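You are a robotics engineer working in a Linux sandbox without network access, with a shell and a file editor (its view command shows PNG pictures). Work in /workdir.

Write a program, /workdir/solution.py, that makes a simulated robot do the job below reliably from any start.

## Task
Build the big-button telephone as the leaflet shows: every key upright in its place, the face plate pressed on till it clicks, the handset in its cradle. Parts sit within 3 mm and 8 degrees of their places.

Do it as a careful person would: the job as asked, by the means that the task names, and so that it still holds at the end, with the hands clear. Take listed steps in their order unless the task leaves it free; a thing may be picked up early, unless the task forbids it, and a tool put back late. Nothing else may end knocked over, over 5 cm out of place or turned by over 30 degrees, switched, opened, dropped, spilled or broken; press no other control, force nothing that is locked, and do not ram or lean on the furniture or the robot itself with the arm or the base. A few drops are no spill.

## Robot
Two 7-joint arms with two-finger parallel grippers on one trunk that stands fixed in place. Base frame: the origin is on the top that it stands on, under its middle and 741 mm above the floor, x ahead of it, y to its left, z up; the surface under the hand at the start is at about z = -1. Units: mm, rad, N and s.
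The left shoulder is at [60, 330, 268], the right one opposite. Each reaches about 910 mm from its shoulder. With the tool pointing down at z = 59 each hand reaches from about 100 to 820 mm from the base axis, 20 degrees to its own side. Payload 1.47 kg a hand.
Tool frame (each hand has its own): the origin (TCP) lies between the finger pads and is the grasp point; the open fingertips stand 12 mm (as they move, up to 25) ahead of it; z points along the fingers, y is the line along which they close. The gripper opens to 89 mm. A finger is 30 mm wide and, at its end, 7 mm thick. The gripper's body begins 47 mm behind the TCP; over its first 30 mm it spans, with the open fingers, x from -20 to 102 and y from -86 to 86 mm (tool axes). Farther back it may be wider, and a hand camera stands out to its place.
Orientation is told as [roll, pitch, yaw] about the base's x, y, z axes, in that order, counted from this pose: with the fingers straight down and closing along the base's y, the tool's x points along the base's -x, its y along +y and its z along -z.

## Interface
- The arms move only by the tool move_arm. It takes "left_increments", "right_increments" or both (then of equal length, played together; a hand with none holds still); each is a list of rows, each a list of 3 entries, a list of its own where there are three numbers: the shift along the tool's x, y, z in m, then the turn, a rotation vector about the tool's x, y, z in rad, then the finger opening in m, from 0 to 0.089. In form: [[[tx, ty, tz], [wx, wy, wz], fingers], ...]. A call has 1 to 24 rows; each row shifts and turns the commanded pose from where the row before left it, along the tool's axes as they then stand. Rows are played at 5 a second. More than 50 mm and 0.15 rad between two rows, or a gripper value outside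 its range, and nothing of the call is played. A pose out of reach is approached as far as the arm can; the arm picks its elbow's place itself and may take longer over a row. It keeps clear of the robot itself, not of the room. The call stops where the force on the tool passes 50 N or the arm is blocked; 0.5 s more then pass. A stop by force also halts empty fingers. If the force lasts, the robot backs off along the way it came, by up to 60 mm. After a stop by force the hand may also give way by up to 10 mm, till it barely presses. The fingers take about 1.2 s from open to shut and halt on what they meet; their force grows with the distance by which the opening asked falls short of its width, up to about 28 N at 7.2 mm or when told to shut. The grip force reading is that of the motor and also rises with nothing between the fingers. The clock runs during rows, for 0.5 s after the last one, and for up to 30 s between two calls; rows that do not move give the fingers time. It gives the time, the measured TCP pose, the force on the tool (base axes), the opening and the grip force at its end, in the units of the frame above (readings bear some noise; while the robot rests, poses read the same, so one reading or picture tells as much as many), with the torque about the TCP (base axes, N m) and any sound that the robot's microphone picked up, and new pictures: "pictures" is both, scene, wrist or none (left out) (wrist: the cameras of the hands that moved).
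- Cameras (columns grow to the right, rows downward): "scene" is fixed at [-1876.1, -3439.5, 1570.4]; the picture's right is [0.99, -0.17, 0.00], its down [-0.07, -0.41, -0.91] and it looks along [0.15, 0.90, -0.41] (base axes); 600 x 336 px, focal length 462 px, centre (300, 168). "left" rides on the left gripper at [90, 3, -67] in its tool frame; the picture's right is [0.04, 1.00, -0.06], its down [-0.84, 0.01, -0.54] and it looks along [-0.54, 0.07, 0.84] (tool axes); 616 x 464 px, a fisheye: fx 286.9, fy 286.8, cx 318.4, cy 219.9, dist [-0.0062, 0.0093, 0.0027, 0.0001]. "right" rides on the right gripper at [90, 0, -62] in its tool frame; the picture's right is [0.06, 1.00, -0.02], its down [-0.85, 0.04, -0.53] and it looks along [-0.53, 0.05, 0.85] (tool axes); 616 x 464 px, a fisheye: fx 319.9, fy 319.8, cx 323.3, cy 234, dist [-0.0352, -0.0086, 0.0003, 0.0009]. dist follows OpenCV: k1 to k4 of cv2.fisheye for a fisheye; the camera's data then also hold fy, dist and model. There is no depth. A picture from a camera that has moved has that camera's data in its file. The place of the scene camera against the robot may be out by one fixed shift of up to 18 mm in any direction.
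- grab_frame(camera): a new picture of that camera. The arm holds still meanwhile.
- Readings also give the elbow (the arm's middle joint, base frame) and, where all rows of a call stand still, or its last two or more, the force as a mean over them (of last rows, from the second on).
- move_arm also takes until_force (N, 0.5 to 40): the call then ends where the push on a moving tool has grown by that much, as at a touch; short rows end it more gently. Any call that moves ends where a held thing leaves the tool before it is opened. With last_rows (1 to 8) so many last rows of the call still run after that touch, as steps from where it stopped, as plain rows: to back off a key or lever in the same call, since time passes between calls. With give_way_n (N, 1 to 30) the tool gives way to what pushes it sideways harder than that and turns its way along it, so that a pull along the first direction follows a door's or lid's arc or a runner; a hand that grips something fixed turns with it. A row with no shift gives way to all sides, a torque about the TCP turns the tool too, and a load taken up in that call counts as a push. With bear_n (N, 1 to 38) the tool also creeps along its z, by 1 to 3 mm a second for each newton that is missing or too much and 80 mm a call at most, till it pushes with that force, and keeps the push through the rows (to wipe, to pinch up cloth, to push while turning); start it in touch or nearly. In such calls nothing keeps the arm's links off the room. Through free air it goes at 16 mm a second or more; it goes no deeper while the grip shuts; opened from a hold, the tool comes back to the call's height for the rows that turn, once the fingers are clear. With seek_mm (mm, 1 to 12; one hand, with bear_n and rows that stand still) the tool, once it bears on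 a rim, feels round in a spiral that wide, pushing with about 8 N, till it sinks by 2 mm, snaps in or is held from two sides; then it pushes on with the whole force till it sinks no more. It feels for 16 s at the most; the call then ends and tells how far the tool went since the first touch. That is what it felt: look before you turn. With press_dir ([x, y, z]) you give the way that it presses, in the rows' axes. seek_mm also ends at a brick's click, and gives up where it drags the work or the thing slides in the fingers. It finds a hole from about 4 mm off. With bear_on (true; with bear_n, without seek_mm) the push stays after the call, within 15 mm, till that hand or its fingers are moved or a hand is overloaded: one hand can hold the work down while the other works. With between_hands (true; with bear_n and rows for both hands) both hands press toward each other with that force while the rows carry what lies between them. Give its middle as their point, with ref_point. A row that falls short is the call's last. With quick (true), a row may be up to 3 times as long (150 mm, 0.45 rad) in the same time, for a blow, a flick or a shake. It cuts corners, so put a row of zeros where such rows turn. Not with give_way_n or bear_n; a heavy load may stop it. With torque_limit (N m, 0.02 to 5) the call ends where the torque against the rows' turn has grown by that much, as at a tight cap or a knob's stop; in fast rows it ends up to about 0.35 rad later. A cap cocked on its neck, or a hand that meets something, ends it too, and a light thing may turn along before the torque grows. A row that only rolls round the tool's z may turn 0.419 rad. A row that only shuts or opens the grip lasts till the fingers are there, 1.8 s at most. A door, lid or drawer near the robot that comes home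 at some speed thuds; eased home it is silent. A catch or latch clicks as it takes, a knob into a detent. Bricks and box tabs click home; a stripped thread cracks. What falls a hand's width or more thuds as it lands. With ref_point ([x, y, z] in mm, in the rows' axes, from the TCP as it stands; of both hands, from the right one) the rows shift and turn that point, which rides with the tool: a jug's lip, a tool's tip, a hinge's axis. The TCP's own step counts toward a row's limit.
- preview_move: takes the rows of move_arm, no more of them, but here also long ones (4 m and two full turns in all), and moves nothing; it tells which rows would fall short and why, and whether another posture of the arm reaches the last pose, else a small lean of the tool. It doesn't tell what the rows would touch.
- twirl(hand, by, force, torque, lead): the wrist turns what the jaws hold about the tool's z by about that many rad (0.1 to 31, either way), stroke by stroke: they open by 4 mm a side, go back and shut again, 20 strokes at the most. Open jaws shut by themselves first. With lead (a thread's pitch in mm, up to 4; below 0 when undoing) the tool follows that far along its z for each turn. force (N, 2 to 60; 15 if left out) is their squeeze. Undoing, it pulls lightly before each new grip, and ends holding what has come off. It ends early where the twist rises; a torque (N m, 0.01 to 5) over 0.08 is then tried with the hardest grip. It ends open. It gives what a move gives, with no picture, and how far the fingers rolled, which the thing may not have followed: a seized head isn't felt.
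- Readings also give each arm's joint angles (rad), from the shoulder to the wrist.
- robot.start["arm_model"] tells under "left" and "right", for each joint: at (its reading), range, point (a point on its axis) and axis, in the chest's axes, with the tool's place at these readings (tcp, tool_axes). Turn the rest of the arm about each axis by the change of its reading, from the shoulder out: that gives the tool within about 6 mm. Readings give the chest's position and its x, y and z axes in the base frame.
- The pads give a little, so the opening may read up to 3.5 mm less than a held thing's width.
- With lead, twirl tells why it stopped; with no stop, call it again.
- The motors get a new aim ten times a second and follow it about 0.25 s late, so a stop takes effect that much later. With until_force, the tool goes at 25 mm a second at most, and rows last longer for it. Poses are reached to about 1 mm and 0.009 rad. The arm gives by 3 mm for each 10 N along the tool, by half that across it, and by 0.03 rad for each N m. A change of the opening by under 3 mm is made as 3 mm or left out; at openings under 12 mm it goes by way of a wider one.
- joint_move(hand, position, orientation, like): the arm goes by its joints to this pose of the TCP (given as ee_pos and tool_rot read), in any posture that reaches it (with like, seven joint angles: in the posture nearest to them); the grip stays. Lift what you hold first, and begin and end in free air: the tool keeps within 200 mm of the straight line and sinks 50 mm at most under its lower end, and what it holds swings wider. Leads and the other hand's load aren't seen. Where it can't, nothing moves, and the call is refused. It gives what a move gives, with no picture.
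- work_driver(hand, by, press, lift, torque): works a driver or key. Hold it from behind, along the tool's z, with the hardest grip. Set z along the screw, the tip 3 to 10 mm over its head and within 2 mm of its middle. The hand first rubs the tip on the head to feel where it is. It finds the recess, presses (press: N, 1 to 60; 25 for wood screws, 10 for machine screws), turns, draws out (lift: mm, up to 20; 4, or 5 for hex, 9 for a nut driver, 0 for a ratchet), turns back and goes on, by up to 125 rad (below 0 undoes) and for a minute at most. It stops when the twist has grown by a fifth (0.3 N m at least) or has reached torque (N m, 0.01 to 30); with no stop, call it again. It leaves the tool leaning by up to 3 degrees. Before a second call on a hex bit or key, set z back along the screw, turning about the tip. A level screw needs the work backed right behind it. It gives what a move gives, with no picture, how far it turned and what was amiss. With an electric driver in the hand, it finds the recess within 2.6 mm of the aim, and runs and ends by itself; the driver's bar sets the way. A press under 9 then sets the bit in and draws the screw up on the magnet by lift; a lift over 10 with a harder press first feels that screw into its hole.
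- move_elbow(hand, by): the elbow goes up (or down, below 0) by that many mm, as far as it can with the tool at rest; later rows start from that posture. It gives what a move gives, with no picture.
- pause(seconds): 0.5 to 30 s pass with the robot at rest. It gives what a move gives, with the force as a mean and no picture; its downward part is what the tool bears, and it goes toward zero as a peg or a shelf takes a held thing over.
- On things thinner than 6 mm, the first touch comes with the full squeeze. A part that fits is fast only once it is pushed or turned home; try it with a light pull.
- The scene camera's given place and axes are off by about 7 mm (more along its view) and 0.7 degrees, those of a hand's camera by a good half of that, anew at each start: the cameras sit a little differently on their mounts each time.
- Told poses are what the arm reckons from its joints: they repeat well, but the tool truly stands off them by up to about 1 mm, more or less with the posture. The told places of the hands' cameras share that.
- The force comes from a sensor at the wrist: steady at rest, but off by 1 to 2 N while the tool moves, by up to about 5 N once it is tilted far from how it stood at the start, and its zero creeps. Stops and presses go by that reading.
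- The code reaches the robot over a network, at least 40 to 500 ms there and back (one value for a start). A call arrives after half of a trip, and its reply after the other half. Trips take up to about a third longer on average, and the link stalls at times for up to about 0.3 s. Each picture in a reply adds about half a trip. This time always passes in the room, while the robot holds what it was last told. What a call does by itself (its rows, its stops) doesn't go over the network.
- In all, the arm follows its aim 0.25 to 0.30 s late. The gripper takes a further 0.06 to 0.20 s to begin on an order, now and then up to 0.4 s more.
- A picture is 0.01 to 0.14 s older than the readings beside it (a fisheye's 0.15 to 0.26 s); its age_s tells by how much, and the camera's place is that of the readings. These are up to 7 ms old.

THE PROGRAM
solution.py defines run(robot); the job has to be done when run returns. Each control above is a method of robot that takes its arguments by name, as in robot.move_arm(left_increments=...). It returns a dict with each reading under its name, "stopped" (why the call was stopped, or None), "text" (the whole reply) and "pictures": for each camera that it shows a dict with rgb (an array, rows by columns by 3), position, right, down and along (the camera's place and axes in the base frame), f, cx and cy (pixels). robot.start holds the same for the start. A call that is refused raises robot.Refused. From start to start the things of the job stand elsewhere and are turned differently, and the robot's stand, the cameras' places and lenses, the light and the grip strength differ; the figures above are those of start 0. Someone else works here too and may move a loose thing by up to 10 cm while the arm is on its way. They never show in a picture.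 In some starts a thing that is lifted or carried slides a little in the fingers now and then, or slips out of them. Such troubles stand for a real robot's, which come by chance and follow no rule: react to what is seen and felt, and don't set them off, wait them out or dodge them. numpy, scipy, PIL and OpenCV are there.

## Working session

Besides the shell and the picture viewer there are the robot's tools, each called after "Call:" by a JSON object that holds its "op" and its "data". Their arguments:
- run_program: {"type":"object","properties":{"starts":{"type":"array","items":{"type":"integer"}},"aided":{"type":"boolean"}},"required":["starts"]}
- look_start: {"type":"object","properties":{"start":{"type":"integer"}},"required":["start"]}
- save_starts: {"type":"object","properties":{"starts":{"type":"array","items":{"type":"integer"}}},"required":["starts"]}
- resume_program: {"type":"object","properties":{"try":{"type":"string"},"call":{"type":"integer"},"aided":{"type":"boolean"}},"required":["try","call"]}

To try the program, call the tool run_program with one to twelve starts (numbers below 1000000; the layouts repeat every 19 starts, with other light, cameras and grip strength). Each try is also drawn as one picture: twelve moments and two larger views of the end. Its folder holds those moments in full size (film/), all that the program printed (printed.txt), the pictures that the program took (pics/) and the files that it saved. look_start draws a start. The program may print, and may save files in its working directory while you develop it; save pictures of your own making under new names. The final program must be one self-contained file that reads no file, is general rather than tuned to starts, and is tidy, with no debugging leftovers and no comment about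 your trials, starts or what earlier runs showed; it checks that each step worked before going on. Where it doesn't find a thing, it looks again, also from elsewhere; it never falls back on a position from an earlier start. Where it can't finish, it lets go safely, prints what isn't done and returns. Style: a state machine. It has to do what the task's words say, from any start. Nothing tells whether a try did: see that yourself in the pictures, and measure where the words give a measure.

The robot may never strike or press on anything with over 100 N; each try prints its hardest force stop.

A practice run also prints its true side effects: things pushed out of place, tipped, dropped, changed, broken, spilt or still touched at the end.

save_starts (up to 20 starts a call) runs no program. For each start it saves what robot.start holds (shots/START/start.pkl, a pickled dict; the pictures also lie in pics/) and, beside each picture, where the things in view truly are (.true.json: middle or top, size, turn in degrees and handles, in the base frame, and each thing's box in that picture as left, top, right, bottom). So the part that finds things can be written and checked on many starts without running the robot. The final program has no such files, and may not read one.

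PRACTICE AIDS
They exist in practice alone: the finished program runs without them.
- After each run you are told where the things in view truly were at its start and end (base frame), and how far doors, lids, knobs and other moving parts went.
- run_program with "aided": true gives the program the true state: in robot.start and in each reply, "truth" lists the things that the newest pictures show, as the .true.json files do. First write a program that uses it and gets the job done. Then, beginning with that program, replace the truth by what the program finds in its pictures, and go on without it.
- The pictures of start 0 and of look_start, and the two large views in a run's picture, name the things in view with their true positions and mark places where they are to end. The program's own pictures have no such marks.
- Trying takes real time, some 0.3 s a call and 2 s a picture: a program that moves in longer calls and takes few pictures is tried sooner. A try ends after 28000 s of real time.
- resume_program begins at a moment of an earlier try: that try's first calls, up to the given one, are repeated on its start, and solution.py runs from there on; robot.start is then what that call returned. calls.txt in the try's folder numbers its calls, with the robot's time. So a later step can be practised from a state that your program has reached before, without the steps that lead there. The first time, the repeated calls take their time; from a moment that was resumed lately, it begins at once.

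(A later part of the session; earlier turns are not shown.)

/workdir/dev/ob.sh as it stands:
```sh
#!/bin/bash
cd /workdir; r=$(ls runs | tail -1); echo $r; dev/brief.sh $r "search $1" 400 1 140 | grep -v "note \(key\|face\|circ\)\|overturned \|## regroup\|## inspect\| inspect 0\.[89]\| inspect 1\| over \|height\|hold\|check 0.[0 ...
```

```bash
cd /workdir && dev/ob.sh display 60; cat src/40_housing.py src/45_parts.py
```

```text
035_start46
## search display t299.7
 note display (520.0, -110.9, 12.2) yaw 82.6 tilt 33.7 0.70
 inspect 0.24 (526.0, -100.8, 28.8) yaw 88.1 tilt 24.8
display, inspect: not where it was
## search display t421.6
 note display (387.5, 17.3, 39.7) yaw -125.1 tilt 170.5 0.97
display, inspect: out of reach
## search display t603.0
 note display (387.2, 16.6, 38.2) yaw 36.5 tilt 170.4 0.99
display, inspect: out of reach
## search display t835.6
 note display (387.5, 17.6, 39.7) yaw -126.2 tilt 170.7 0.98
display, inspect: out of reach
## search display t1027.2
 note display (149.6, -290.8, 19.5) yaw 94.2 tilt 40.8 0.85
display, inspect: out of reach
## search display t1138.6
 note display (154.1, -282.9, 27.2) yaw 89.4 tilt 36.7 0.82
display, inspect: out of reach
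## search display t1156.9
 note display (314.0, -526.9, 4.7) yaw 166.9 tilt 42.4 0.99
 inspect 0.17 (323.5, -550.7, 8.3) yaw -179.8 tilt 78.5
display, inspect: not where it was

# --------------------------------------------------------------------------- the housing

class Housing:
    """The telephone's base. Its frame lies in the middle of its deck; sizes are for scale 1."""

    SIZE = np.array([202.0, 188.0, 21.0])
    KEYPAD, KEY_PITCH = np.array([33.7, -33.5, 0.0]), np.array([32.0, 25.0])
    BOARD_POCKET, SPEAKER_RING = np.array([33.7, 54.9, 0.0]), np.array([-67.2, 0.1, 0.0])
    BARE_SPOT = (-29.0, -10.0, 0.0)
    BODY = (-101, -94, -21), (101, 94, 0)
    BRACKETS = [((78 * x, 71 * y, -21), (110 * x, 103 * y, -12)) for x in (-1, 1) for y in (-1, 1)]
    SOLIDS = [((-101, -94, -21), (101, 94, -8)), ((-42, -94, -21), (101, 27, 0)), ((-101, -39, -21), (0, 39, 0))]
    MAT = (-389, -134, -27), (456, 193, -21)
    OVER_THE_MAT = (-389, -134, -900), (456, 193, 900)
    EDGES = np.vstack([
        rectangle_edges(KEYPAD, KEY_PITCH * (3, 4), LIGHTER),
        rectangle_edges(BOARD_POCKET, (107.4, 53.6), LIGHTER),
        rectangle_edges(SPEAKER_RING + (0, 64.4, 0), (47.9, 48.9), LIGHTER, 4.0),
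        rectangle_edges(SPEAKER_RING - (0, 64.4, 0), (47.9, 48.9), LIGHTER, 4.0),
        circle_edges(SPEAKER_RING + 3.8 * UP, 17.6, LIGHTER, 20),
        circle_edges(SPEAKER_RING + 3.8 * UP, 20.15, DARKER, 20),
        rectangle_edges(-1.5 * UP, (200.6, 187.4), DARKER, 10.0)])

    def __init__(self, pose, scale):
        self.pose, self.scale = pose, scale

    @classmethod
    def find(cls, view):
        """Searches an overview picture for the housing. Gives None if it does not show."""
        found = []
        for pose, scale in find_outlines(view, cls.EDGES, Pose().raised(cls.SIZE[2] + 4),
                                         np.radians(np.arange(0, 360, 3.0)), 4.0, 3, (0.94, 0.98, 1.02, 1.06)):
            housing = cls(pose, scale)
            found.append((housing.refit([view], (10, 10, 0.01, 0.1, 0.05), (10, 6, 4, 2)), housing))
        share, housing = max(found, key=lambda entry: entry[0])
        trace("housing", [round(entry[0], 2) for entry in found], housing.pose, housing.scale)  # DEV
        return housing if share > 0.5 else None

    def edges_in(self, view, blocks):
        return self.EDGES[view.sees(self.pose(self.scale * self.EDGES[:, :3]), blocks)]

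    def refit(self, views, leeway, radii, mount_leeway=(0.0, 0.0), blocks=(), least_share=0.0):
        """Fits the place, turn and size of the housing, and the error of the camera's mount, to the views."""
        arm = views[0].arm
        models = [self.edges_in(view, blocks) for view in views]
        if min(map(len, models)) < 40:
            return 0.0

        def arrange(unknowns):
            mount_error = arm.mount_error @ Pose(unknowns[5:8], turn(unknowns[8:]))
            return (self.pose.moved(unknowns[:3], unknowns[3] * UP), self.scale + unknowns[4],
                    [view.told @ mount_error for view in views])

        unknowns, shares = fit_edges(views, models, arrange, np.r_[leeway, np.repeat(mount_leeway, 3)], radii)
        if min(shares) >= least_share:
            self.pose, self.scale, cameras = arrange(unknowns)
            arm.mount_error = views[0].told.inverse() @ cameras[0]
        return min(shares)

    @property
    def floor(self):
        """The height of the mat that the housing stands on."""
        return self.pose.p[2] - self.scale * self.SIZE[2]

    def block(self, corners):
        return Box(*(self.scale * np.array(corners)), self.pose)

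    def solids(self):
        """The blocks of the body, less its pockets."""
        return [self.block(corners) for corners in self.SOLIDS]

    def spot(self, point):
        """The frame, with the housing's axes, at a point of its drawing."""
        return self.pose @ Pose(self.scale * np.asarray(point))



# --------------------------------------------------------------------------- the parts

TILTS = [np.zeros(3)] + [0.4 * spin(k * np.pi / 3)[0] for k in range(6)]
MOST_TILT = 0.8
MOST_LEAN = 0.25
PLAIN = (-0.22, 0.12), (-0.15, 0.35)


class Part:
    """A loose part. Its frame lies in the middle of its underside; the sizes of each kind are for scale 1.

    SEAT, ENTRY       its place in the housing's frame, and the height over that at which it begins to go in
    TURNS             the turns that leave it looking as it did
    EDGES, FACE       the edges that it is found by, and the height of the main ones
    RAISED            blocks that stand on its face
    LIES_AT           the height of its underside over the mat when it lies loose
    PALE, TINTS       whether it shows light, and bounds on how much greener than red and than blue it is
    CERTAIN, SHOWING  the share of its edges that has to fit where it lies loose, and in its seat
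    GRIPS             for each grip the tool's yaw, the x and y between the fingertips, and the width between them
    GRIP_LEVEL        the height that the fingertips come down to
    ROLLS             turns that it may take as it drops, each with a spot and width to pinch along that turn's axis
    CHATTERS          whether it chatters when it is clamped while it still rests on the mat
    HOVER, RELEASE    from where over its seat it is measured against the housing, and how high over it it is let go
    PRESS, CLICKS     the spot where it is pushed home with the fingers' opening for that, and whether it clicks then
    """

    SIZE = SEAT = ENTRY = FACE = EDGES = GRIPS = GRIP_LEVEL = PRESS = TINTS = None
    TURNS = (0.0, np.pi)
    RAISED = ROLLS = ()
    LIES_AT = RELEASE = WEIGHT = 0.0
    HOVER = (0.0, 0.0, 22.0)
    CLICKS = CHATTERS = PALE = False
    CERTAIN, SHOWING = 0.8, 0.55

    def __init__(self, name, scale):
        self.name, self.scale, self.size = name, scale, scale * np.array(self.SIZE)
        self.grip_depth = self.size[2] - scale * self.GRIP_LEVEL
        self.pose, self.certainty = None, 0.0
        self.handled = self.seated = self.tumbled = False
        self.least_certainty, self.misses = self.CERTAIN, []
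        self.failed_grasps, self.presses = [], 0

    def forget(self):
        self.pose, self.certainty, self.tumbled = None, 0.0, False

    def is_ruled_out(self, pose):
        """Tells whether the part was twice thought to be there, and was not."""
        return sum(norm((pose.p - miss)[:2]) < 15 for miss in self.misses) >= 2

    def shows_face(self, eye):
        return eye[2] - self.FACE > 0.25 * norm(eye)

    def edges(self, eye):
        hidden = [Box(*corners).hides(eye, self.EDGES[:, :3], -0.3) for corners in self.RAISED]
        return self.EDGES[~np.any(hidden, axis=0)] if hidden else self.EDGES

    def blocks(self, pose):
        x, y, z = self.SIZE
        body = (-x / 2, -y / 2, 0), (x / 2, y / 2, self.FACE if self.RAISED else z)
        return [Box(*(self.scale * np.array(corners)), pose) for corners in (body, *self.RAISED)]

    def lowest(self, pose):
        return self.blocks(pose)[0].corners[:, 2].min()

    def holds(self):
        """Ways to pinch the part where it lies, as (tool's pose, width, drawback, whether the hold is a rough one)."""
        for (yaw, x, y, width), flip, lean in itertools.product(self.GRIPS, (0.0, np.pi), LEANS):
            spot, width = self.scale * np.array([x, y, self.GRIP_LEVEL]), self.scale * width
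            drawback = 12 * abs(lean) + norm(np.subtract((x, y), self.GRIPS[0][1:3])) / 5
            yield self.pose @ pinch(spot, yaw + flip, lean, width), width, drawback, abs(lean) > MOST_LEAN
        for (roll, spot, width), yaw in itertools.product(self.ROLLS, self.TURNS):
            frame = self.pose @ Pose(R=spin(yaw)) @ Pose(self.scale * np.array(spot), turn(roll).T)
            if frame.tilt < MOST_TILT:
                for way, lean in itertools.product((1, -1), LEANS):
                    tool = frame @ pinch(np.zeros(3), np.arctan2(-way * roll[0], way * roll[1]), lean, self.scale * width)
                    yield tool, self.scale * width, 3 * abs(lean), True

    def fit(self, pose, views, leeway, reach, axes=np.eye(3), blocks=()):
        """Fits a pose, whose edges may be `reach` mm out, to the views. Gives it with the least share that fits.

        `leeway` tells how far the part may be shifted along the axes and turned about them.
        The told place of each earlier view may be a little out against that of the last.
        """
        models, pivot = [], pose(self.scale * self.FACE * UP)
        for view in views:
            edges = self.edges(pose.local(view.camera.p) / self.scale)
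            models.append(edges[view.sees(pose(self.scale * edges[:, :3]), blocks)])
            if len(models[-1]) < 0.3 * len(edges):
                return pose, 0.0
        cameras, leeway = [view.camera for view in views], np.r_[leeway, [0.3] * 3 * (len(views) - 1)]

        def arrange(unknowns):
            motion = Pose(pivot + axes @ unknowns[:3], turn(axes @ unknowns[3:6])) @ Pose(-pivot)
            earlier = [Pose(camera.p + shift, camera.R) for camera, shift in zip(cameras, unknowns[6:].reshape(-1, 3))]
            return motion @ pose, self.scale, earlier + cameras[-1:]

        sharpness, best = max(view.pixels_per_mm(pivot) for view in views), (pose, 0.0)
        for widest in (reach / 3, reach):
            radii = np.maximum(np.ceil(widest * sharpness * 0.65 ** np.arange(6)), 2)
            unknowns, shares = fit_edges(views, models, arrange, leeway, radii)
            if min(shares) > best[1] + 0.02:
                best = arrange(unknowns)[0], min(shares)
        return best

    def measure(self, views):
        """Where the part lies by two views. A tilt too small to be told from none is taken for none."""
        pose, share = self.fit(self.pose, views, (5, 5, 6, 0.2, 0.2, 0.1), 6.0)
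        trace("free %.2f" % share, pose)  # DEV
        if pose.tilt * self.size.max() < 2.4:
            face = Pose().raised(self.scale * self.FACE)
            level = Pose(pose(face.p), spin(pose.yaw)) @ face.inverse()
            return self.fit(level, views, (5, 5, 6, 1e-5, 1e-5, 0.1), 1.0)
        return pose, share

    def settle(self, rough, view, tilts=TILTS):
        """Fits a roughly known pose to a view, trying these tilts as long as it fits badly."""
        reach, face = 4 + self.size.max() / 15, Pose(rough(self.scale * self.FACE * UP))
        best = self.fit(rough, [view], (10, 10, 4, 0.06, 0.06, 0.2), reach)
        for tilt in tilts:
            if best[1] > 0.88:
                break
            pose = face.moved(0.0, tilt) @ face.inverse() @ rough
            for _ in range(2):
                pose, share = self.fit(pose, [view], (10, 10, 8, 0.3, 0.3, 0.2), reach)
            if share > best[1] + 0.05 and (pose @ rough.inverse()).tilt < MOST_TILT:
                best = pose, share
        return best

    def search(self, view, floor, tilts, rest=Pose()):
        """Looks all over a view for this part, lying as in `rest`. Gives (pose, certainty), the likeliest first."""
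        found, outline = [], placed_edges(self.edges(rest.local(1e3 * UP)), rest, self.scale)
        face = np.median(outline[:, 2])
        spacing, radius = max(self.size.max() / 60, 1.3), self.size.max() / 2
        yaws = np.arange(0, 2 * np.pi / (1 if rest.tilt else len(self.TURNS)), 1.5 * spacing / radius)
        plane = Pose().raised(floor + self.LIES_AT + face - self.lowest(rest))
        for pose, _ in find_outlines(view, outline, plane, yaws, spacing, 5):
            pose, share = self.settle(pose.raised(-face) @ rest, view, tilts)
            if view.sees(pose(rest.local(outline[:, :3]))).mean() > 0.7:
                found.append((self.right_way_round(view, pose), share - self.colour_misfit(view, pose)))
        return sorted(found, key=lambda entry: -entry[1])

    def right_way_round(self, view, pose):
        """The pose, turned as the print on the part tells where its edges do not."""
        return pose

    def colour_misfit(self, view, pose):
        """How far the colour of the part's face is from an even one within its TINTS; of its back, from a PLAIN one."""
        plain = pose.tilt > MOST_TILT and (self.PALE or not self.shows_face(pose.local(view.camera.p)))
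        depth, share, tints = (6.0, 0.28, PLAIN) if plain else (0.0, 0.36, self.TINTS)
        top = plane_grid(pose @ Pose((self.size - depth) * UP), *share * self.size[:2], 2.5)
        red, green, blue = np.log(np.maximum(view.colours(top)[view.sees(top)], 0) + 10).T
        if not tints or not len(green):
            return 0.0
        self.last = np.median(green - red), np.median(green - blue), np.std(red - blue), np.std(green)  # DEV
        excesses = [np.std(green) - 0.17, plain * (np.log(0.75 * np.median(view.rgb[..., 1]) + 10) - np.median(green))]
        for tint, (low, high) in zip((green - red, green - blue), tints):
            excesses += [low - np.median(tint), np.median(tint) - high, 3 * (np.std(tint) - 0.05)]
        return 3 * max(0.0, *excesses)


class Board(Part):
    SIZE, FACE, LIES_AT, WEIGHT = (105.9, 51.7, 10.0), 1.7, 7.0, 0.3
    SEAT, ENTRY, SHOWING = Housing.BOARD_POCKET - 11.4 * UP, 11.4, 0.35
    TURNS, PALE = (0.0,), True
    RAISED = [((-36.4, -16.3, 1.7), (36.4, 16.3, 10.0))]
    GRIPS, GRIP_LEVEL = [(0.0, 0.0, 0.0, 32.6)], 3.2
    PRESS = (0.0, 0.0, 10.0), 23.0
    EDGES = np.vstack([rectangle_edges(FACE * UP, SIZE, LESS_GREEN, 2.5),
                       rectangle_edges(10.0 * UP, (72.7, 32.7), ANY_CHANGE, 8.0),
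                       circle_edges(np.array([45.2, 13.4, 9.8]), 3.8, LESS_BLUE, 10),
                       circle_edges(np.array([-45.2, -13.4, 9.8]), 3.8, LESS_BLUE, 10)])
    CHIPS = np.array([(-28.8, 21.0, FACE), (47.4, -8.7, FACE), (22.5, 0.6, FACE), (17.1, -22.2, FACE)])

    def right_way_round(self, view, pose):
        return max((pose, pose @ Pose(R=spin(np.pi))),
                   key=lambda turned: np.sum(view.colours(turned(self.scale * self.CHIPS)) @ LESS_GREEN))


class Speaker(Part):
    SIZE, FACE = (34.4, 34.4, 11.0), 11.0
    SEAT, ENTRY = Housing.SPEAKER_RING, 3.8
    TURNS = tuple(np.arange(12) * np.pi / 6)
    GRIPS, GRIP_LEVEL = [(yaw, 0.0, 0.0, 34.2) for yaw in TURNS[:6]], 4.5
< truncated lines 286-303 >
....05, 0.42))
    EDGES = np.vstack([rectangle_edges(FACE * UP, SIZE, ANY_CHANGE, 2.0),
                       rectangle_edges(FACE * UP, (61.6, 21.2), LESS_YELLOW, 2.5)])

    def edges(self, eye):
        """Close under the hand the shiny frame mirrors the fingers, so that any colour may show on it."""
        if not self.shows_face(eye):
            corners = self.blocks(Pose())[0].corners / self.scale
            facing = corners[:, 1] * eye[1] > 0 if abs(eye[1]) > -eye[2] else corners[:, 2] < 1
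            return outline_edges(corners[facing], 0.0, eye, ANY_CHANGE, 2.0)
        return self.EDGES if eye[2] > 130 else self.EDGES * (np.arange(12) < 9)


class Plate(Part):
    SIZE, FACE, LIES_AT, WEIGHT = (121.4, 175.3, 16.2), 3.0, 6.0, 0.8
    SEAT, ENTRY = np.array([33.7, 0.35, 0.0]), 13.0
    TURNS = (0.0,)
    RAISED = [((-43.0, 21.2, 3.0), (43.0, 34.8, 16.2))]
    GRIPS, GRIP_LEVEL = [(0.0, 0.0, 28.0, 13.6)], 5.8
    PRESS = (0.0, 28.0, 16.2), 0.0
    CLICKS = CHATTERS = True
    EDGES = np.vstack([rectangle_edges(FACE * UP, SIZE, ANY_CHANGE),
                       rectangle_edges(np.array([0.0, 54.6, FACE]), (69.0, 28.9), LIGHTER)]
                      + [rectangle_edges(np.array([32.0 * i, 3.6 - 25.0 * j, 3.0]), (27.1, 20.4), LIGHTER, 7.0)
                         for i in (-1, 0, 1) for j in range(4)])


class Handset(Part):
    SIZE, FACE, WEIGHT = (46.0, 178.0, 40.0), 34.0, 1.5
    SEAT, ENTRY = Housing.SPEAKER_RING - 7.7 * UP, 7.7
    GRIPS, GRIP_LEVEL = [(np.pi / 2, 0.0, y, 46.0) for y in (0.0, -20.0, 20.0)], 20.0
    ROLLS = [((0, np.pi / 2, 0), (-6.0, 63.5, 2.0), 49.0), ((0, np.pi / 2, 0), (-6.0, -63.5, 2.0), 49.0),
             ((0, np.pi, 0), (0.0, 63.5, 16.0), 49.0)]
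    HOVER, PRESS = (-70.0, 0.0, 30.0), ((0.0, 0.0, 40.0), 20.0)
    PALE, CERTAIN, TINTS = True, 0.9, PLAIN
    CORE = np.array([(x, end * y, z) for x in (-21, 21) for end in (-1, 1)
                     for y, z in ((0.5, 38.0), (73.0, 34.0), (87.0, 22.0), (86.0, 2.0))])

    def edges(self, eye):
        edges = outline_edges(self.CORE, 2.0, eye, ANY_CHANGE, 3.0)
        return edges[(edges[:, 2] > 15) | (abs(edges[:, 1]) > 46)]


LEGENDS = """\
                   |                   |        ..         |          ...      |                   |                   |
       .+++:       |      .:+++:.      |      :++++:.      |         .+++:     |    .:++:++++:     |       :::::.      |
     .:####:       |     :+#####+:     |    .+######+.     |        .+###:     |    .########+     |     .:#####+.     |
    .+#####:       |    .+##+++##+.    |    :###+:+##+     |        :####:     |    .##++++++:     |     :###++##:     |
    .##:+##:       |    :##+. .+##.    |    :##:  :##+.    |       .#####:     |    :##+           |    .+#+. .+#:     |
    .:. +##:       |    .:+:   +##:    |    .::.  .##+.    |      .+#++##:     |    :##:           |    :##:   ..      |
        +##:       |          .+##.    |        ..:##+     |      :##::##:     |    :##+:++:.      |    :##:.::.       |
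        +##:       |         .+##+.    |       :+###+.     |     .##: :##:     |    :#######+:     |    +##+####+.     |
        +##:       |        .+##+.     |       :###+:      |    .+#+. :##:     |    :###++###+.    |    +####+###+.    |
        +##:       |       .+##+:      |       .:++##+     |    :##.  :##:     |    :++:. .+##:    |    +##+..:+##.    |
        +##:       |      :+##+.       |          .+##.    |   .+#+:::+##+:.   |           +##:    |    :##:   +##:    |
        +##:       |     :+##:.        |    :::    +##:    |   :###########:   |     ..    :##:    |    :##:   +##:    |
        +##:       |    .+##:.         |   .+##:  .+##:    |   .++++++####+.   |    +#+.  .+##:    |    :##+. .+##:    |
    ..::+##:::.    |    :###+:++::.    |    :###+++##+.    |    ......+##:.    |    +##+::+##+.    |    .+##+:+##+.    |
    :#########+    |    +#########:    |    .+######+:     |          :##:     |    .+######+:     |     .+######:     |
    .+##+##+##+    |    :+++++++++:    |      :++++:.      |          :++:     |     .:+##++.      |      .++##+:      |
      .. ......    |     ..........    |        ...        |           ..      |       ....        |        ...        |
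                   |    :: .::. .::.   |   .::..::..:::.   |    .:::... ...    |    .:.......      |  .:..:.:....::.   |
                   |   .:+.:+:::::..   |   ::.::::..::.    |    ::...::::::    |     :::::.::      |  :+::+:+::::::+.  |
   .++++++++++:    |   :++::+:+:+.     |   :: ::+:..+::.   |    ::.::++++::    |     ::++:.::      |  .+::+::::::..:.  |
    .:.::.::::.    |   :::::::+:+::.   |   :+:::::..:..    |    :::+:+::+::    |   .::::::::+..    |  .:+:::::+::..:.  |
                   |   :..:.:::..::.   |   .::...:...      |    .:::.:..::.    |   .::.:..::++:    |  ..:.:...:..::.   |
                   |                   |                   |                   |                   |                   |
                   |         .         |                   |                   |                   |        .    .     |
    :+++++++++:    |      ::+++:.      |      .:+++:       |                   |      .:+++:.      |       :+.  :+.    |
    :#########+    |     :######+:     |     :######+      |                   |     .+#####+.     |       +#. .+#.    |
    :+++++++##:    |    .###::+##+.    |    .###+++##:     |        ..         |    .+##+++##:     |      .++. .#+     |
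          .+#+.    |    :##+  .+##.    |    :##+. :##+.    |        +#.        |    .##+. :##+.    |     ..#+. :#+     |
          :##:     |    :##+  .+##.    |    +##:   +##.    |      :++#++.      |    :##:  .+##.    |    :++##++###+.   |
         .##+.     |    .+#+. :##+.    |    +##:   +##:    |      :####+.      |    :##:   +##:    |    +###++###++.   |
         +##:      |     :+##+##+.     |    :##+  .+##:    |      .+###.       |    +##:   +##:    |     .+#. .++.     |
        :##+       |     .+#####+.     |    :###+:+###:    |      .#++#:       |    +##:   +##:    |     .++  .#+      |
       .+##.       |    .+#+:::##+.    |     +#####+##:    |       :..:.       |    +##:   +##:    |     :#+. :#+.     |
       :##+.       |    :##:   +##:    |      :+++:+##:    |                   |    :##:   +##:    |   .+###++###+:    |
       +##:        |    +##:   :##:    |           +##.    |                   |    :##:  .+##.    |   .+##+++##++:    |
      .+##.        |    +##:   +##:    |    .++:  :##+.    |                   |    .##+. .##+.    |    .++. .#+..     |
      .##+.        |    :##+:.:###:    |    .###::+##:     |                   |     +##+:+##:     |    .#+  .#+       |
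      :##+         |    .+#######:     |     :######+.     |                   |     .+#####+.     |    :#:  :#:       |
      :##+         |     .:+++++:.     |      :++++:.      |                   |      .++++:.      |    :+.  :+.       |
       ...         |        ...        |         .         |                   |        ...        |     .    .        |
   .:.........:.   |   .::::. ::. ..   |...:..:......:..:: |                   |        ..         |                   |
  .::::::::::::.   |    :+.+:.+:+.:.   |.::+::::+:.:::..:: |     .. ..  ..     |       .:+:        |     ..........    |
  .+:::.::+:::::   |    :: :: :::::.   |.+::::.:+: .+: .:. |   .:+++++++++:    |       .:+:.       |    :+++++++++:    |
  .:. :::::.::::   |    :+ ::.+.:+:    | :+:+:.::: .:..::. |    ::::::::::.    |        .:.        |    .:::::::::.    |
       .:     .    |    .. .::: .:.    | ::.:...... . .:::.|                   |         .         |                   |
                   |                   |                   |                   |                   |                   |
"""


def legend_picture(number, spacing, half, yaw=0.0):
    """A key's legend on a square grid as that of plane_grid, and where on the grid the key's top is."""
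    block, column = divmod(number, 6)
    lines = LEGENDS.splitlines()[23 * block:23 * block + 23][::-1]
    drawn = np.array([[" .:+#".index(mark) / 4 for mark in line[20 * column:20 * column + 19]] for line in lines])
    x, y, _ = plane_grid(Pose(R=spin(-yaw)), half, half, spacing).astype(np.float32).transpose(2, 0, 1)
    picture = cv2.remap(drawn.astype(np.float32), x / 0.75 + 9, y / 0.75 + 11, cv2.INTER_CUBIC)
    return picture, (abs(x) < 11.0) & (abs(y) < 8.0)


class Key(Part):
    SIZE, FACE = (25.9, 18.9, 13.2), 13.2
    ENTRY, CERTAIN = 9.8, 0.86
    TURNS = (0.0,)
    GRIPS, GRIP_LEVEL = [(0.0, 0.0, 0.0, 19.0), (np.pi / 2, 0.0, 0.0, 26.0)], 7.1
    RELEASE, PRESS = 5.5, ((0.0, 0.0, FACE), 0.0)
    CORE = Box((-10.95, -7.45, 1.8), (10.95, 7.45, 11.1)).corners
    STEM = np.array([(-3.4, -2.3, -1.0), (3.4, 2.3, 9.5)])
    SKEWS, DEPTHS = (0.0, 0.35, -0.35, 0.7, -0.7), (15.0, 11.5, 9.5, 7.0, 4.5, 3.0)
    SIGNS = "123456789*0#"

    def __init__(self, number, scale):
        super().__init__(f"key {self.SIGNS[number]}", scale)
        row, column = divmod(number, 3)
        self.number, self.SEAT = number, Housing.KEYPAD + np.r_[Housing.KEY_PITCH * (column - 1, 1.5 - row), 0.8]
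        picture = cv2.GaussianBlur(legend_picture(number, 0.1, 9.0)[0], (0, 0), 2)
        rims = cv2.findContours(np.uint8(picture > 0.45), cv2.RETR_LIST, cv2.CHAIN_APPROX_NONE)[0]
        x, y = np.vstack(rims)[::9, 0].T
        slope_y, slope_x = np.gradient(picture)
        inward = np.column_stack([slope_x[y, x], slope_y[y, x], 0 * x])
        bold = norm(inward, axis=1) > 0.048
        inward /= norm(inward, axis=1, keepdims=True)
        self.legend = np.column_stack([0.1 * x - 9, 0.1 * y - 9, 0 * x + self.FACE, np.cross(UP, inward), inward,
                                       np.tile(LIGHTER, (len(x), 1))])[bold]

    def edges(self, eye):
        outline = outline_edges(self.CORE, 2.0, eye, LIGHTER, 1.4)
        return np.vstack([outline, self.legend]) if self.shows_face(eye) else outline

    def holds(self):
        """A key may lie any way up. Rough holds take what stands highest of it, even askew, with the pads upright."""
        if not self.tumbled:
            yield from (hold for hold in super().holds() if not hold[-1])
        surface = self.blocks(self.pose)[0].surface(2.0)
        sides = [(way * axis, size) for axis, size in zip(self.pose.R.T, self.size) for way in (1, -1)]
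        for (axis, size), askew, depth in itertools.product(sides, self.SKEWS, self.DEPTHS):
            yaw, level = np.arctan2(-axis[0], axis[1]) + askew, surface[:, 2].max() - depth
            upper = surface[surface[:, 2] > level]
            if abs(axis[2]) > 0.6 or np.ptp(upper @ axis) < size - 0.1:
                continue
            x, y, _ = (upper @ spin(yaw)).T
            for lean, aside in itertools.product(LEANS, (0.0, 10.5, -10.5)):
                tool = pinch(spin(yaw) @ (x.mean() + aside, (y.min() + y.max()) / 2, level), yaw, lean, np.ptp(y))
                drawback = np.hypot(12 * askew, 22 * axis[2]) + 50 / depth + (4 + abs(aside)) * (abs(lean) + 0.3)
                yield tool, np.ptp(y), drawback, True


class LegendReader:
    """Finds keys in a view and tells them apart by their legends."""

    SPACING, HALF, SHIFTS = 0.75, 13.5, 5
    YAWS = np.radians(np.arange(0, 360, 7.5))

    def __init__(self, scale):
        self.scale = scale
        drawn = [legend_picture(number, self.SPACING, self.HALF, yaw) for number in range(12) for yaw in self.YAWS]
        self.side = len(drawn[0][0])
        self.masks = np.array([mask.ravel() for _, mask in drawn[:len(self.YAWS)]], np.float32)
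        bank = np.array([cv2.GaussianBlur(picture, (0, 0), 0.7) for picture, _ in drawn]).reshape(12, *self.masks.shape)
        bank = self.masks * (bank - ((bank * self.masks).sum(2) / self.masks.sum(1))[..., None])
        self.bank = bank / norm(bank, axis=2, keepdims=True)

    def read(self, view, top):
        """Reads a key's top that lies near the origin of the frame `top`.

        Gives (certainty, number, pose) for the best reading and for the best one the other way round.
        """
        spacing = self.SPACING * self.scale
        half = spacing * (self.side // 2 + self.SHIFTS)
        grey = view.colours(plane_grid(top, half, half, spacing)).min(2)
        patches = np.lib.stride_tricks.sliding_window_view(grey - grey.mean(), (self.side, self.side))
        patches = patches.reshape(-1, self.side ** 2).T
        spread = self.masks @ patches ** 2 - (self.masks @ patches) ** 2 / self.masks.sum(1)[:, None]
        scores, readings = self.bank @ patches / np.sqrt(np.maximum(spread, 0) + 1000), []
        for _ in range(2):
            number, yaw, shift = np.unravel_index(scores.argmax(), scores.shape)
            y, x = np.array(divmod(shift, 2 * self.SHIFTS + 1)) - self.SHIFTS
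            pose = top @ Pose((spacing * x, spacing * y, -self.scale * Key.FACE), spin(self.YAWS[yaw]))
            readings.append((float(scores.max()), int(number), pose))
            scores[:, np.cos(self.YAWS - self.YAWS[yaw]) > -0.9] = 0.0
        return readings

    def prints(self, view, floor):
        """The spots in a view that look like light print on a dark key."""
        grid = view.grid_on(Pose().raised(floor + self.scale * Key.FACE), self.scale)
        grey = np.maximum(view.colours(grid), 0).mean(2)
        ground = cv2.morphologyEx(grey, cv2.MORPH_OPEN, disc(9))
        likeness = cv2.GaussianBlur(grey - ground, (0, 0), 3.5) / (cv2.dilate(ground, disc(11)) + 10) * view.sees(grid)
        return [grid[cell] for cell in peaks_of(likeness, 40, 12) if likeness[cell] > 0.18]

    def confirm(self, view, key, pose):
        """How well the legend that shows there agrees with a key in this pose."""
        for likeness, number, legend in self.read(view, pose @ Pose(key.size * UP)):
            if number == key.number and legend.R[:, 0] @ pose.R[:, 0] > 0.95:
                return likeness
        return 0.0

    def identify(self, view, spot, keys):
        """Gives (certainty, key, pose) for the key whose legend and outline fit best at a spot."""
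        best = 0.0, None, None
        for tilts in (TILTS[:1], TILTS):
            pairs = sorted((self.read(view, Pose(spot, turn(tilt))) for tilt in tilts), key=lambda pair: -pair[0][0])
            clearest, _, pose = pairs[0][0]
            spot = pose(self.scale * Key.FACE * UP)
            for likeness, number, rough in itertools.chain(*pairs[:2]):
                key = keys[number]
                if likeness > max(0.7, clearest - 0.12) and view.sees(rough(key.scale * key.CORE[1::2])).all():
                    pose, share = key.settle(rough, view, TILTS[:1])
                    certainty = 0.3 * share + 0.7 * self.confirm(view, key, pose)
                    if certainty > best[0]:
                        best = certainty, key, pose
                        self.last = (certainty - 0.3 * share) / 0.7, share  # DEV
            if best[0] > 0.935 or clearest < 0.5:
                break
        return best
```

```bash
cd /workdir && cat src/47_tumbled.py src/50_bench.py
```

```text
# --------------------------------------------------------------------------- keys that have dropped

class Shades:
    """How light a view is round a spot; the blue of the mat and the green of the board count as light.

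    Its darkness is +1 where it is dark and no known block explains that, and -1 where it is light.
    """

    def __init__(self, view, spot, half, dark_blocks, light_blocks):
        self.eye, self.grid = view.camera.p, plane_grid(Pose(spot), half, half, 1.0)
        red, green, blue = np.maximum(view.colours(self.grid), 0).transpose(2, 0, 1)
        lightness = green + 2 * np.maximum(blue - red, 0) + 2 * np.maximum(green - np.maximum(red, blue), 0)
        unlettered = cv2.morphologyEx(lightness, cv2.MORPH_OPEN, disc(7))
        thick, ground = (cv2.morphologyEx(unlettered, cv2.MORPH_CLOSE, disc(width)) for width in (11, 41))
        share = thick / np.maximum(ground, np.median(thick) + 1)
        darkness = np.clip((0.5 - share) / 0.12, -1, 1) * view.sees(self.grid)
        dark, light = (np.min([block.entry(self.eye, self.grid, margin) for block in blocks], axis=0)
                       for blocks, margin in ((dark_blocks, 1.0), (light_blocks, 0.0)))
        darkness[(cv2.morphologyEx(np.uint8(dark < light), cv2.MORPH_CLOSE, disc(9)) > 0) & (darkness > 0)] = 0.0
        self.darkness, self.levels = cv2.GaussianBlur(np.float32(darkness), (0, 0), 1.0), np.log(lightness + 8)

    def at(self, field, points):
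        corner, rays = self.grid[0, 0], points - self.eye
        cells = np.float32(self.eye + rays * (corner[2] - self.eye[2]) / rays[..., 2:] - corner)
        return cv2.remap(field, cells[..., 0], cells[..., 1], cv2.INTER_LINEAR, borderMode=cv2.BORDER_REPLICATE)

    def contrast(self, lighter, darker):
        return np.tanh((self.at(self.levels, lighter) - self.at(self.levels, darker)) / 0.4)

    def patches(self):
        """The middles of the dark patches that have about a key's size, the likeliest first."""
        dark = np.maximum(self.darkness, 0)
        likeness = cv2.GaussianBlur(dark, (0, 0), 6.0) - cv2.GaussianBlur(dark, (0, 0), 20.0)
        likeness -= norm(self.grid - self.grid.mean((0, 1)), axis=-1) / 500
        return [self.grid[cell] for cell in peaks_of(likeness, 4, 25) if likeness[cell] > 0.1]


class TumbledKey:
    """Finds a key that lies any way up by views from several sides.

    FACES, RIMS and MARKS (the legend on top, the socket below) are points on it, in shares of half its size.
    """

    FACES = np.array([np.roll(point, axis) for axis in range(3)
                      for point in itertools.product((-1, 1), *[np.linspace(-0.75, 0.75, 4)] * 2)])
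    RIMS = np.array([np.roll(point, axis) for axis in range(3)
                     for point in itertools.product(np.linspace(-0.9, 0.9, 4), (-1, 1), (-1, 1))])
    MARKS = np.array([(0.15 * x, (0.15 if z < 0 else 0.4) * y, z)
                      for z in (-1, 1) for x in (-1, -0.4, 0.4, 1) for y in (-1, 0, 1)])

    def __init__(self, size, shades, solids):
        self.size, self.shades, self.spot = size, shades, shades[0].grid.mean((0, 1))
        depths = [solid.entry(self.spot + 1e4 * UP, shades[0].grid) for solid in solids]
        self.tops = np.float32(np.maximum(1e4 * (1 - np.min(depths, axis=0)), -30.0))

    def scores(self, places, axes):
        """For each pose of the middle: how dark the faces show, how sharp the outline, and how plain the marks."""
        def placed(points):
            return places[:, None] + points @ axes.transpose(0, 2, 1)

        half, along = self.size / 2, abs(self.RIMS) < 1
        surface, marks = placed(self.FACES * half), self.MARKS * half
        x, y, z = np.float32(surface - self.shades[0].grid[0, 0]).transpose(2, 0, 1)
        sunk = np.clip(cv2.remap(self.tops, x, y, cv2.INTER_LINEAR) - z - 1, 0, 4).mean(1)
        total = 0
        for shades in self.shades:
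            sight = (shades.eye - self.spot) @ axes / norm(shades.eye - self.spot)
            darkness = shades.at(shades.darkness, surface)
            outward = np.cross(along, sight[:, None])
            lengths = norm(outward, axis=2) + 1e-9
            sides = np.sign(outward * self.RIMS).sum(2) / 2
            outward *= (sides / lengths)[..., None]
            contrast = shades.contrast(*(placed(self.RIMS * (half - 2) + reach * outward) for reach in (3.2, 0.6)))
            marked = shades.contrast(placed(marks), placed(marks + np.sign(marks) * (7.5, 0, 0)))
            facing = np.clip(2 * sight[:, 2:] * self.MARKS[:, 2], 0, 1)
            total += np.array([np.minimum(darkness, 0.5 * darkness).mean(1),
                               (contrast * abs(sides) * lengths) @ (along @ self.size) / 400,
                               (marked * self.MARKS[:, 2] * facing).mean(1)])
        dark, sharp, plain = total / len(self.shades)
        return np.array([dark + 2.5 * np.clip(dark, 0, 0.1) - sunk, sharp, plain])

    def fit(self, count=1000):
        """The best of many trial poses, each bettered by ever smaller random steps. Gives it with its scores."""
        random = np.random.default_rng(0)
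        places = self.spot + random.uniform(-1, 1, (count, 3)) * (15, 15, 22)
        axes, scores = turn(random.normal(0, 1.5, (count, 3))), np.full(count, -np.inf)
        for spread in np.geomspace(4.0, 0.2, 80):
            new_places = places + random.normal(0, spread, (count, 3))
            new_axes = turn(random.normal(0, spread / 10, (count, 3))) @ axes
            new_axes[::5] = axes[::5] @ turn(np.pi / 2 * random.integers(1, 4) * np.eye(3)[random.integers(3)])
            new_scores = self.scores(new_places, new_axes).sum(0)
            better = new_scores > scores
            places[better], axes[better], scores[better] = new_places[better], new_axes[better], new_scores[better]
            kept = np.argsort(-scores)[np.arange(count) % (count - count // 16)]
            places, axes, scores = places[kept], axes[kept], scores[kept]
        return Pose(places[0], axes[0]) @ Pose(-self.size * UP / 2), self.scores(places[:1], axes[:1])[:, 0]


# --------------------------------------------------------------------------- the work place

class Leaflet:
    """The leaflet on its easel behind the housing, which the hands have to keep clear of."""

    SIZE, SLOPE = (412.0, 297.0), turn((np.radians(59), 0.0, 0.0))
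    EDGES = rectangle_edges(np.zeros(3), SIZE, ANY_CHANGE)
    LINES = np.vstack([rectangle_edges(np.array([0.0, -14.5, 0.0]), size, ANY_CHANGE)
                       for size in ((133.0, 257.0), (398.0, 85.5))])

    @classmethod
    def find(cls, view, housing):
        """Gives the room that it takes up; all of the room behind the housing if it does not show."""
        plane = housing.pose @ Pose((0.0, 290.0, 100.0), cls.SLOPE)
        (rough, scale), = find_outlines(view, np.vstack([cls.EDGES, cls.LINES]), plane, np.radians(np.arange(-6, 7)),
                                        3.0, 1, np.arange(0.9, 1.11, 0.025))
        rough = Pose(rough.p, plane.R)

        def arrange(unknowns):
            return rough.moved(unknowns[:3], unknowns[3] * UP), scale + unknowns[4], [view.camera]

        edges = cls.EDGES[view.sees(rough(scale * cls.EDGES[:, :3]))]
        unknowns, (share,) = fit_edges([view], [edges], arrange, (8, 8, 8, 0.1, 0.02), (12, 8, 5, 3, 2))
        pose, scale, _ = arrange(unknowns)
        eye, foot = view.camera.p, pose((0.0, -scale * cls.SIZE[1] / 2, 0.0))
        stretch = (housing.floor - 6 - eye[2]) / (foot[2] - eye[2])
        pose, (x, y) = Pose(eye + stretch * (pose.p - eye), pose.R), stretch * scale * np.array(cls.SIZE) / 2 + 3
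        trace("leaflet %.2f" % share, pose((0, -y + 3, 0)), "%.1f" % np.degrees(pose.yaw), round(2 * x - 6))  # DEV
        if share < 0.4:
            return Box((-900, -200, -200), (900, 160, 10), plane)
        return Box((-x, -y, -200), (x, y, 2), pose)


class Bench:
    """What is known of the housing, the parts and the things round them."""

    ROBOT_MAST = (Post((0, 0), 54, -30, 0), Post((0, 0), 49, 0, 56), Post((0, 0), 40, 56, 86),
                  Post((-88, 0), 36, 86, 125), Box((-125, -27, 86), (74, 27, 108)),
                  Box((-150, -17, 108), (17, 17, 900)))

    def __init__(self, arms):
        self.fixtures, self.feet = list(self.ROBOT_MAST), []
        for arm in arms:
            foot = Pose(arm.shoulder).at_height(0.0)
            self.fixtures.append(Post(foot.p, 75, -30, 330))
            self.feet.append(Box((-86, -86, -20), (86, 86, 6), foot))
        self.housing = self.leaflet = self.reader = None
        self.parts, self.keys, self.overviews = [], [], []

    def lay_out(self):
        """Makes the parts, in the leaflet's order, at the housing's scale."""
        scale = self.housing.scale
        self.reader = LegendReader(scale)
        self.keys = [Key(number, scale) for number in range(12)]
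        self.parts = [Board("circuit board", scale), Speaker("speaker", scale), Display("display", scale), *self.keys,
                      Plate("face plate", scale), Handset("handset", scale)]

    def find_housing_again(self, view):
        housing, before = self.housing, self.housing.pose
        for pose, _ in find_outlines(view, Housing.EDGES, before, np.arange(-0.8, 0.81, 0.05), 4.0, 3, [housing.scale]):
            housing.pose = pose
            if housing.refit([view], (10, 10, 1e-5, 0.1, 1e-5), (10, 6, 4, 2), blocks=self.seated_blocks()) > 0.6:
                return
        housing.pose = before

    def seat(self, part):
        return self.housing.spot(part.SEAT)

    def wants_press(self, part):
        """Tells whether a part has begun to go into its seat, and pushing it there has not proved vain."""
        pose = self.seat(part).inverse() @ part.pose
        turned = min(abs(wrap(pose.yaw - yaw)) for yaw in part.TURNS)
        started = norm(pose.p[:2]) < 3 and pose.p[2] < part.ENTRY - 1.5 and turned < 0.3 and pose.tilt < 0.35
        return started and part.presses < 2

    def may_be_seated(self, view, part):
        """Tells whether a part that was lost seems to have dropped right into its seat."""
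        elsewhere = part.pose and norm(part.pose.p - self.seat(part).p) > 6
        overhead = norm((view.camera.p - self.seat(part).p)[:2]) < 130
        return part.handled and part.presses < 2 and overhead and not elsewhere and self.shows_seated(view, part)

    def is_buried(self, view, part, pose):
        """Tells whether a pose would put the part behind the leaflet, into the housing's body or under the table."""
        x, y, z = self.housing.pose.local(pose.p) / self.housing.scale
        if pose.tilt > MOST_TILT and clearance(pose(part.size * UP / 2), self.housing.solids()) < part.size[2] / 3:
            return True
        if abs(x) < Housing.SIZE[0] / 2 - 5 and abs(y) < Housing.SIZE[1] / 2 - 5:
            fits_in = part.size.max() < 50 or norm(pose.p - self.seat(part).p) < 12
            return not part.handled or z < (-14 if fits_in else -6)
        return z < -Housing.SIZE[2] - 20 or self.leaflet.hides(view.camera.p, pose.p)

    def shows_seated(self, view, part):
        """Tells whether a view shows the part within 3 mm and a few degrees of its place."""
        seat = self.seat(part)
        pose, share = part.fit(seat, [view], (0.7, 0.7, 0.7, 0.01, 0.01, 0.05), 3.0, blocks=self.seated_blocks())
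        trace("check %.2f" % share, seat.inverse() @ pose, trace_error(part, seat))  # DEV
        if part in self.keys and self.reader.confirm(view, part, pose) < 0.8:
            return False
        return share > part.SHOWING and norm(pose.p - seat.p) < 3.0 and abs(wrap(pose.yaw - seat.yaw)) < 0.1

    def seated_blocks(self):
        return [block for part in self.parts if part.seated for block in part.blocks(self.seat(part))]

    def stems(self):
        return [self.housing.block(key.SEAT + key.STEM) for key in self.keys if not key.seated]

    def dark_and_pale(self, but):
        """The blocks of all that is known on the mat but one part: those that may show dark, and the pale ones."""
        dark = self.stems() + [self.housing.block(corners) for corners in Housing.BRACKETS]
        pale = [self.housing.block(Housing.BODY)]
        for part in self.parts:
            if part is not but and (part.seated or part.pose):
                body, *raised = part.blocks(self.seat(part) if part.seated else part.pose)
                (pale if part.PALE else dark).append(body)
                dark += raised
        return dark, pale

    def low_obstacles(self, but):
        return sum(self.dark_and_pale(but), [])

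    def lies_awry(self, part):
        """Tells whether the part is a key that has come down tilted or on top of something."""
        return part in self.keys and part.handled and (part.pose.tilt > 0.3 or part.pose.p[2] > self.housing.floor + 7)

    def clutter(self, spot, radius):
        """0 if the mat round a spot showed bare in an overview, and up to 1 if something lay there."""
        grid = plane_grid(spot, radius, radius, 2.0)
        blues = [view.colours(grid)[..., 2] for view in self.overviews if view.sees(spot.p[None]).all()]
        return min([1.0] + [30 * np.mean(blue < 0.65 * np.percentile(blue, 80)) for blue in blues])

    def dark_patch(self, view, key, spot):
        """The likeliest place round a spot for a key that shows no legend, or None."""
        dark, pale = self.dark_and_pale(key)
        shades = Shades(view, np.r_[spot[:2], self.housing.pose.p[2]], 130, dark + self.fixtures + self.feet, pale)
        return next((patch for patch in shades.patches() if not key.is_ruled_out(Pose(patch))), None)

    def find_tumbled(self, views, key, spot):
        """The pose of a key that lies any way up near a spot, by views from several sides; or None."""
        dark, pale = self.dark_and_pale(key)
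        solids = dark + pale[1:] + self.housing.solids() + [self.housing.block(Housing.MAT)]
        pose, scores = TumbledKey(key.size, [Shades(view, spot, 70, dark, pale) for view in views], solids).fit()
        guesses = [pose, pose @ Pose(R=spin(np.pi)), key.pose]
        fits = [key.fit(guess, views, (3, 3, 3, 0.2, 0.2, 0.2), 4.0)[0] for guess in guesses if guess]
        legends = [sorted(self.reader.confirm(view, key, fit) for view in views)[-2:] for fit in fits]
        best = np.argmax(np.sum(legends, axis=1))
        trace("tumbled", scores, np.array(legends[best]), fits[best], trace_error(key, fits[best]))  # DEV
        self.last = scores, fits[best]  # DEV
        shape_fits = (scores > (0.1, 0.2, 0.03)).all() and scores.sum() > 0.93
        return fits[best] if shape_fits or min(legends[best]) > 0.75 else None

    def notice_overturned(self, views, part):
        """Notes where a part lies that has dropped on its side or its face, if two of the views agree on it."""
        axis = np.sign(part.ROLLS[0][0])
        for view, angle in itertools.product(views, (1.0, np.pi / 2, np.pi)):
            for level in self.levels(view, part):
                for pose, certainty in part.search(view, level, TILTS, Pose(R=turn(angle * axis))):
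                    others = [other for other in views if other is not view and other.sees(pose.p[None]).all()]
                    if others and certainty > 0.8:
                        pair = [min(others, key=lambda other: norm(other.camera.p - pose.p)), view]
                        pose, share = part.fit(pose, pair, (5, 5, 10, 0.2, 0.2, 0.2), 8.0)
                        trace("overturned %.2f %.2f" % (certainty, share), pose, self.could_lie(view, part, pose)) if share > 0.6 else None  # DEV
                        if (certainty + share) / 2 > max(part.certainty, 0.8) and self.could_lie(view, part, pose):
                            self.note(part, pose, (certainty + share) / 2)

    def levels(self, view, part):
        """The heights at which a part may lie in a view: on the mat and, if it has dropped, on the housing."""
        on_housing = part.handled and norm((self.housing.pose.p - view.camera.p)[:2]) < 210
        return [self.housing.floor] + [self.housing.pose.p[2] + 3] * bool(on_housing)

    def could_lie(self, view, part, pose):
        return not self.is_buried(view, part, pose) and not part.is_ruled_out(pose)

    def notice(self, view, parts, floor, tilts=()):
        """Notes where these parts lie, at about the height `floor`. With one key, it notes all that show."""
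        if any(part in self.keys for part in parts):
            found = [self.reader.identify(view, spot, self.keys) for spot in self.reader.prints(view, floor)]
            for certainty, key, pose in sorted(found, key=lambda entry: entry[0]):
                if key and not key.seated and certainty > max(key.least_certainty, key.certainty - 0.03):
                    if not self.is_buried(view, key, pose):
                        self.note(key, pose, certainty)
        for part in parts:
            if part not in self.keys:
                for pose, certainty in part.search(view, floor, tilts):
                    if certainty > part.least_certainty and self.could_lie(view, part, pose):
                        self.note(part, pose, certainty)
                        break

    def note(self, part, pose, certainty):
        for other in self.parts:
            if other is not part and other.pose and norm((other.pose.p - pose.p)[:2]) < 10:
                other.forget()
        trace("note", part.name, pose, "%.2f" % certainty) if not part.pose or norm(part.pose.p - pose.p) > 6 else None  # DEV
        part.pose, part.certainty = pose, certainty
```

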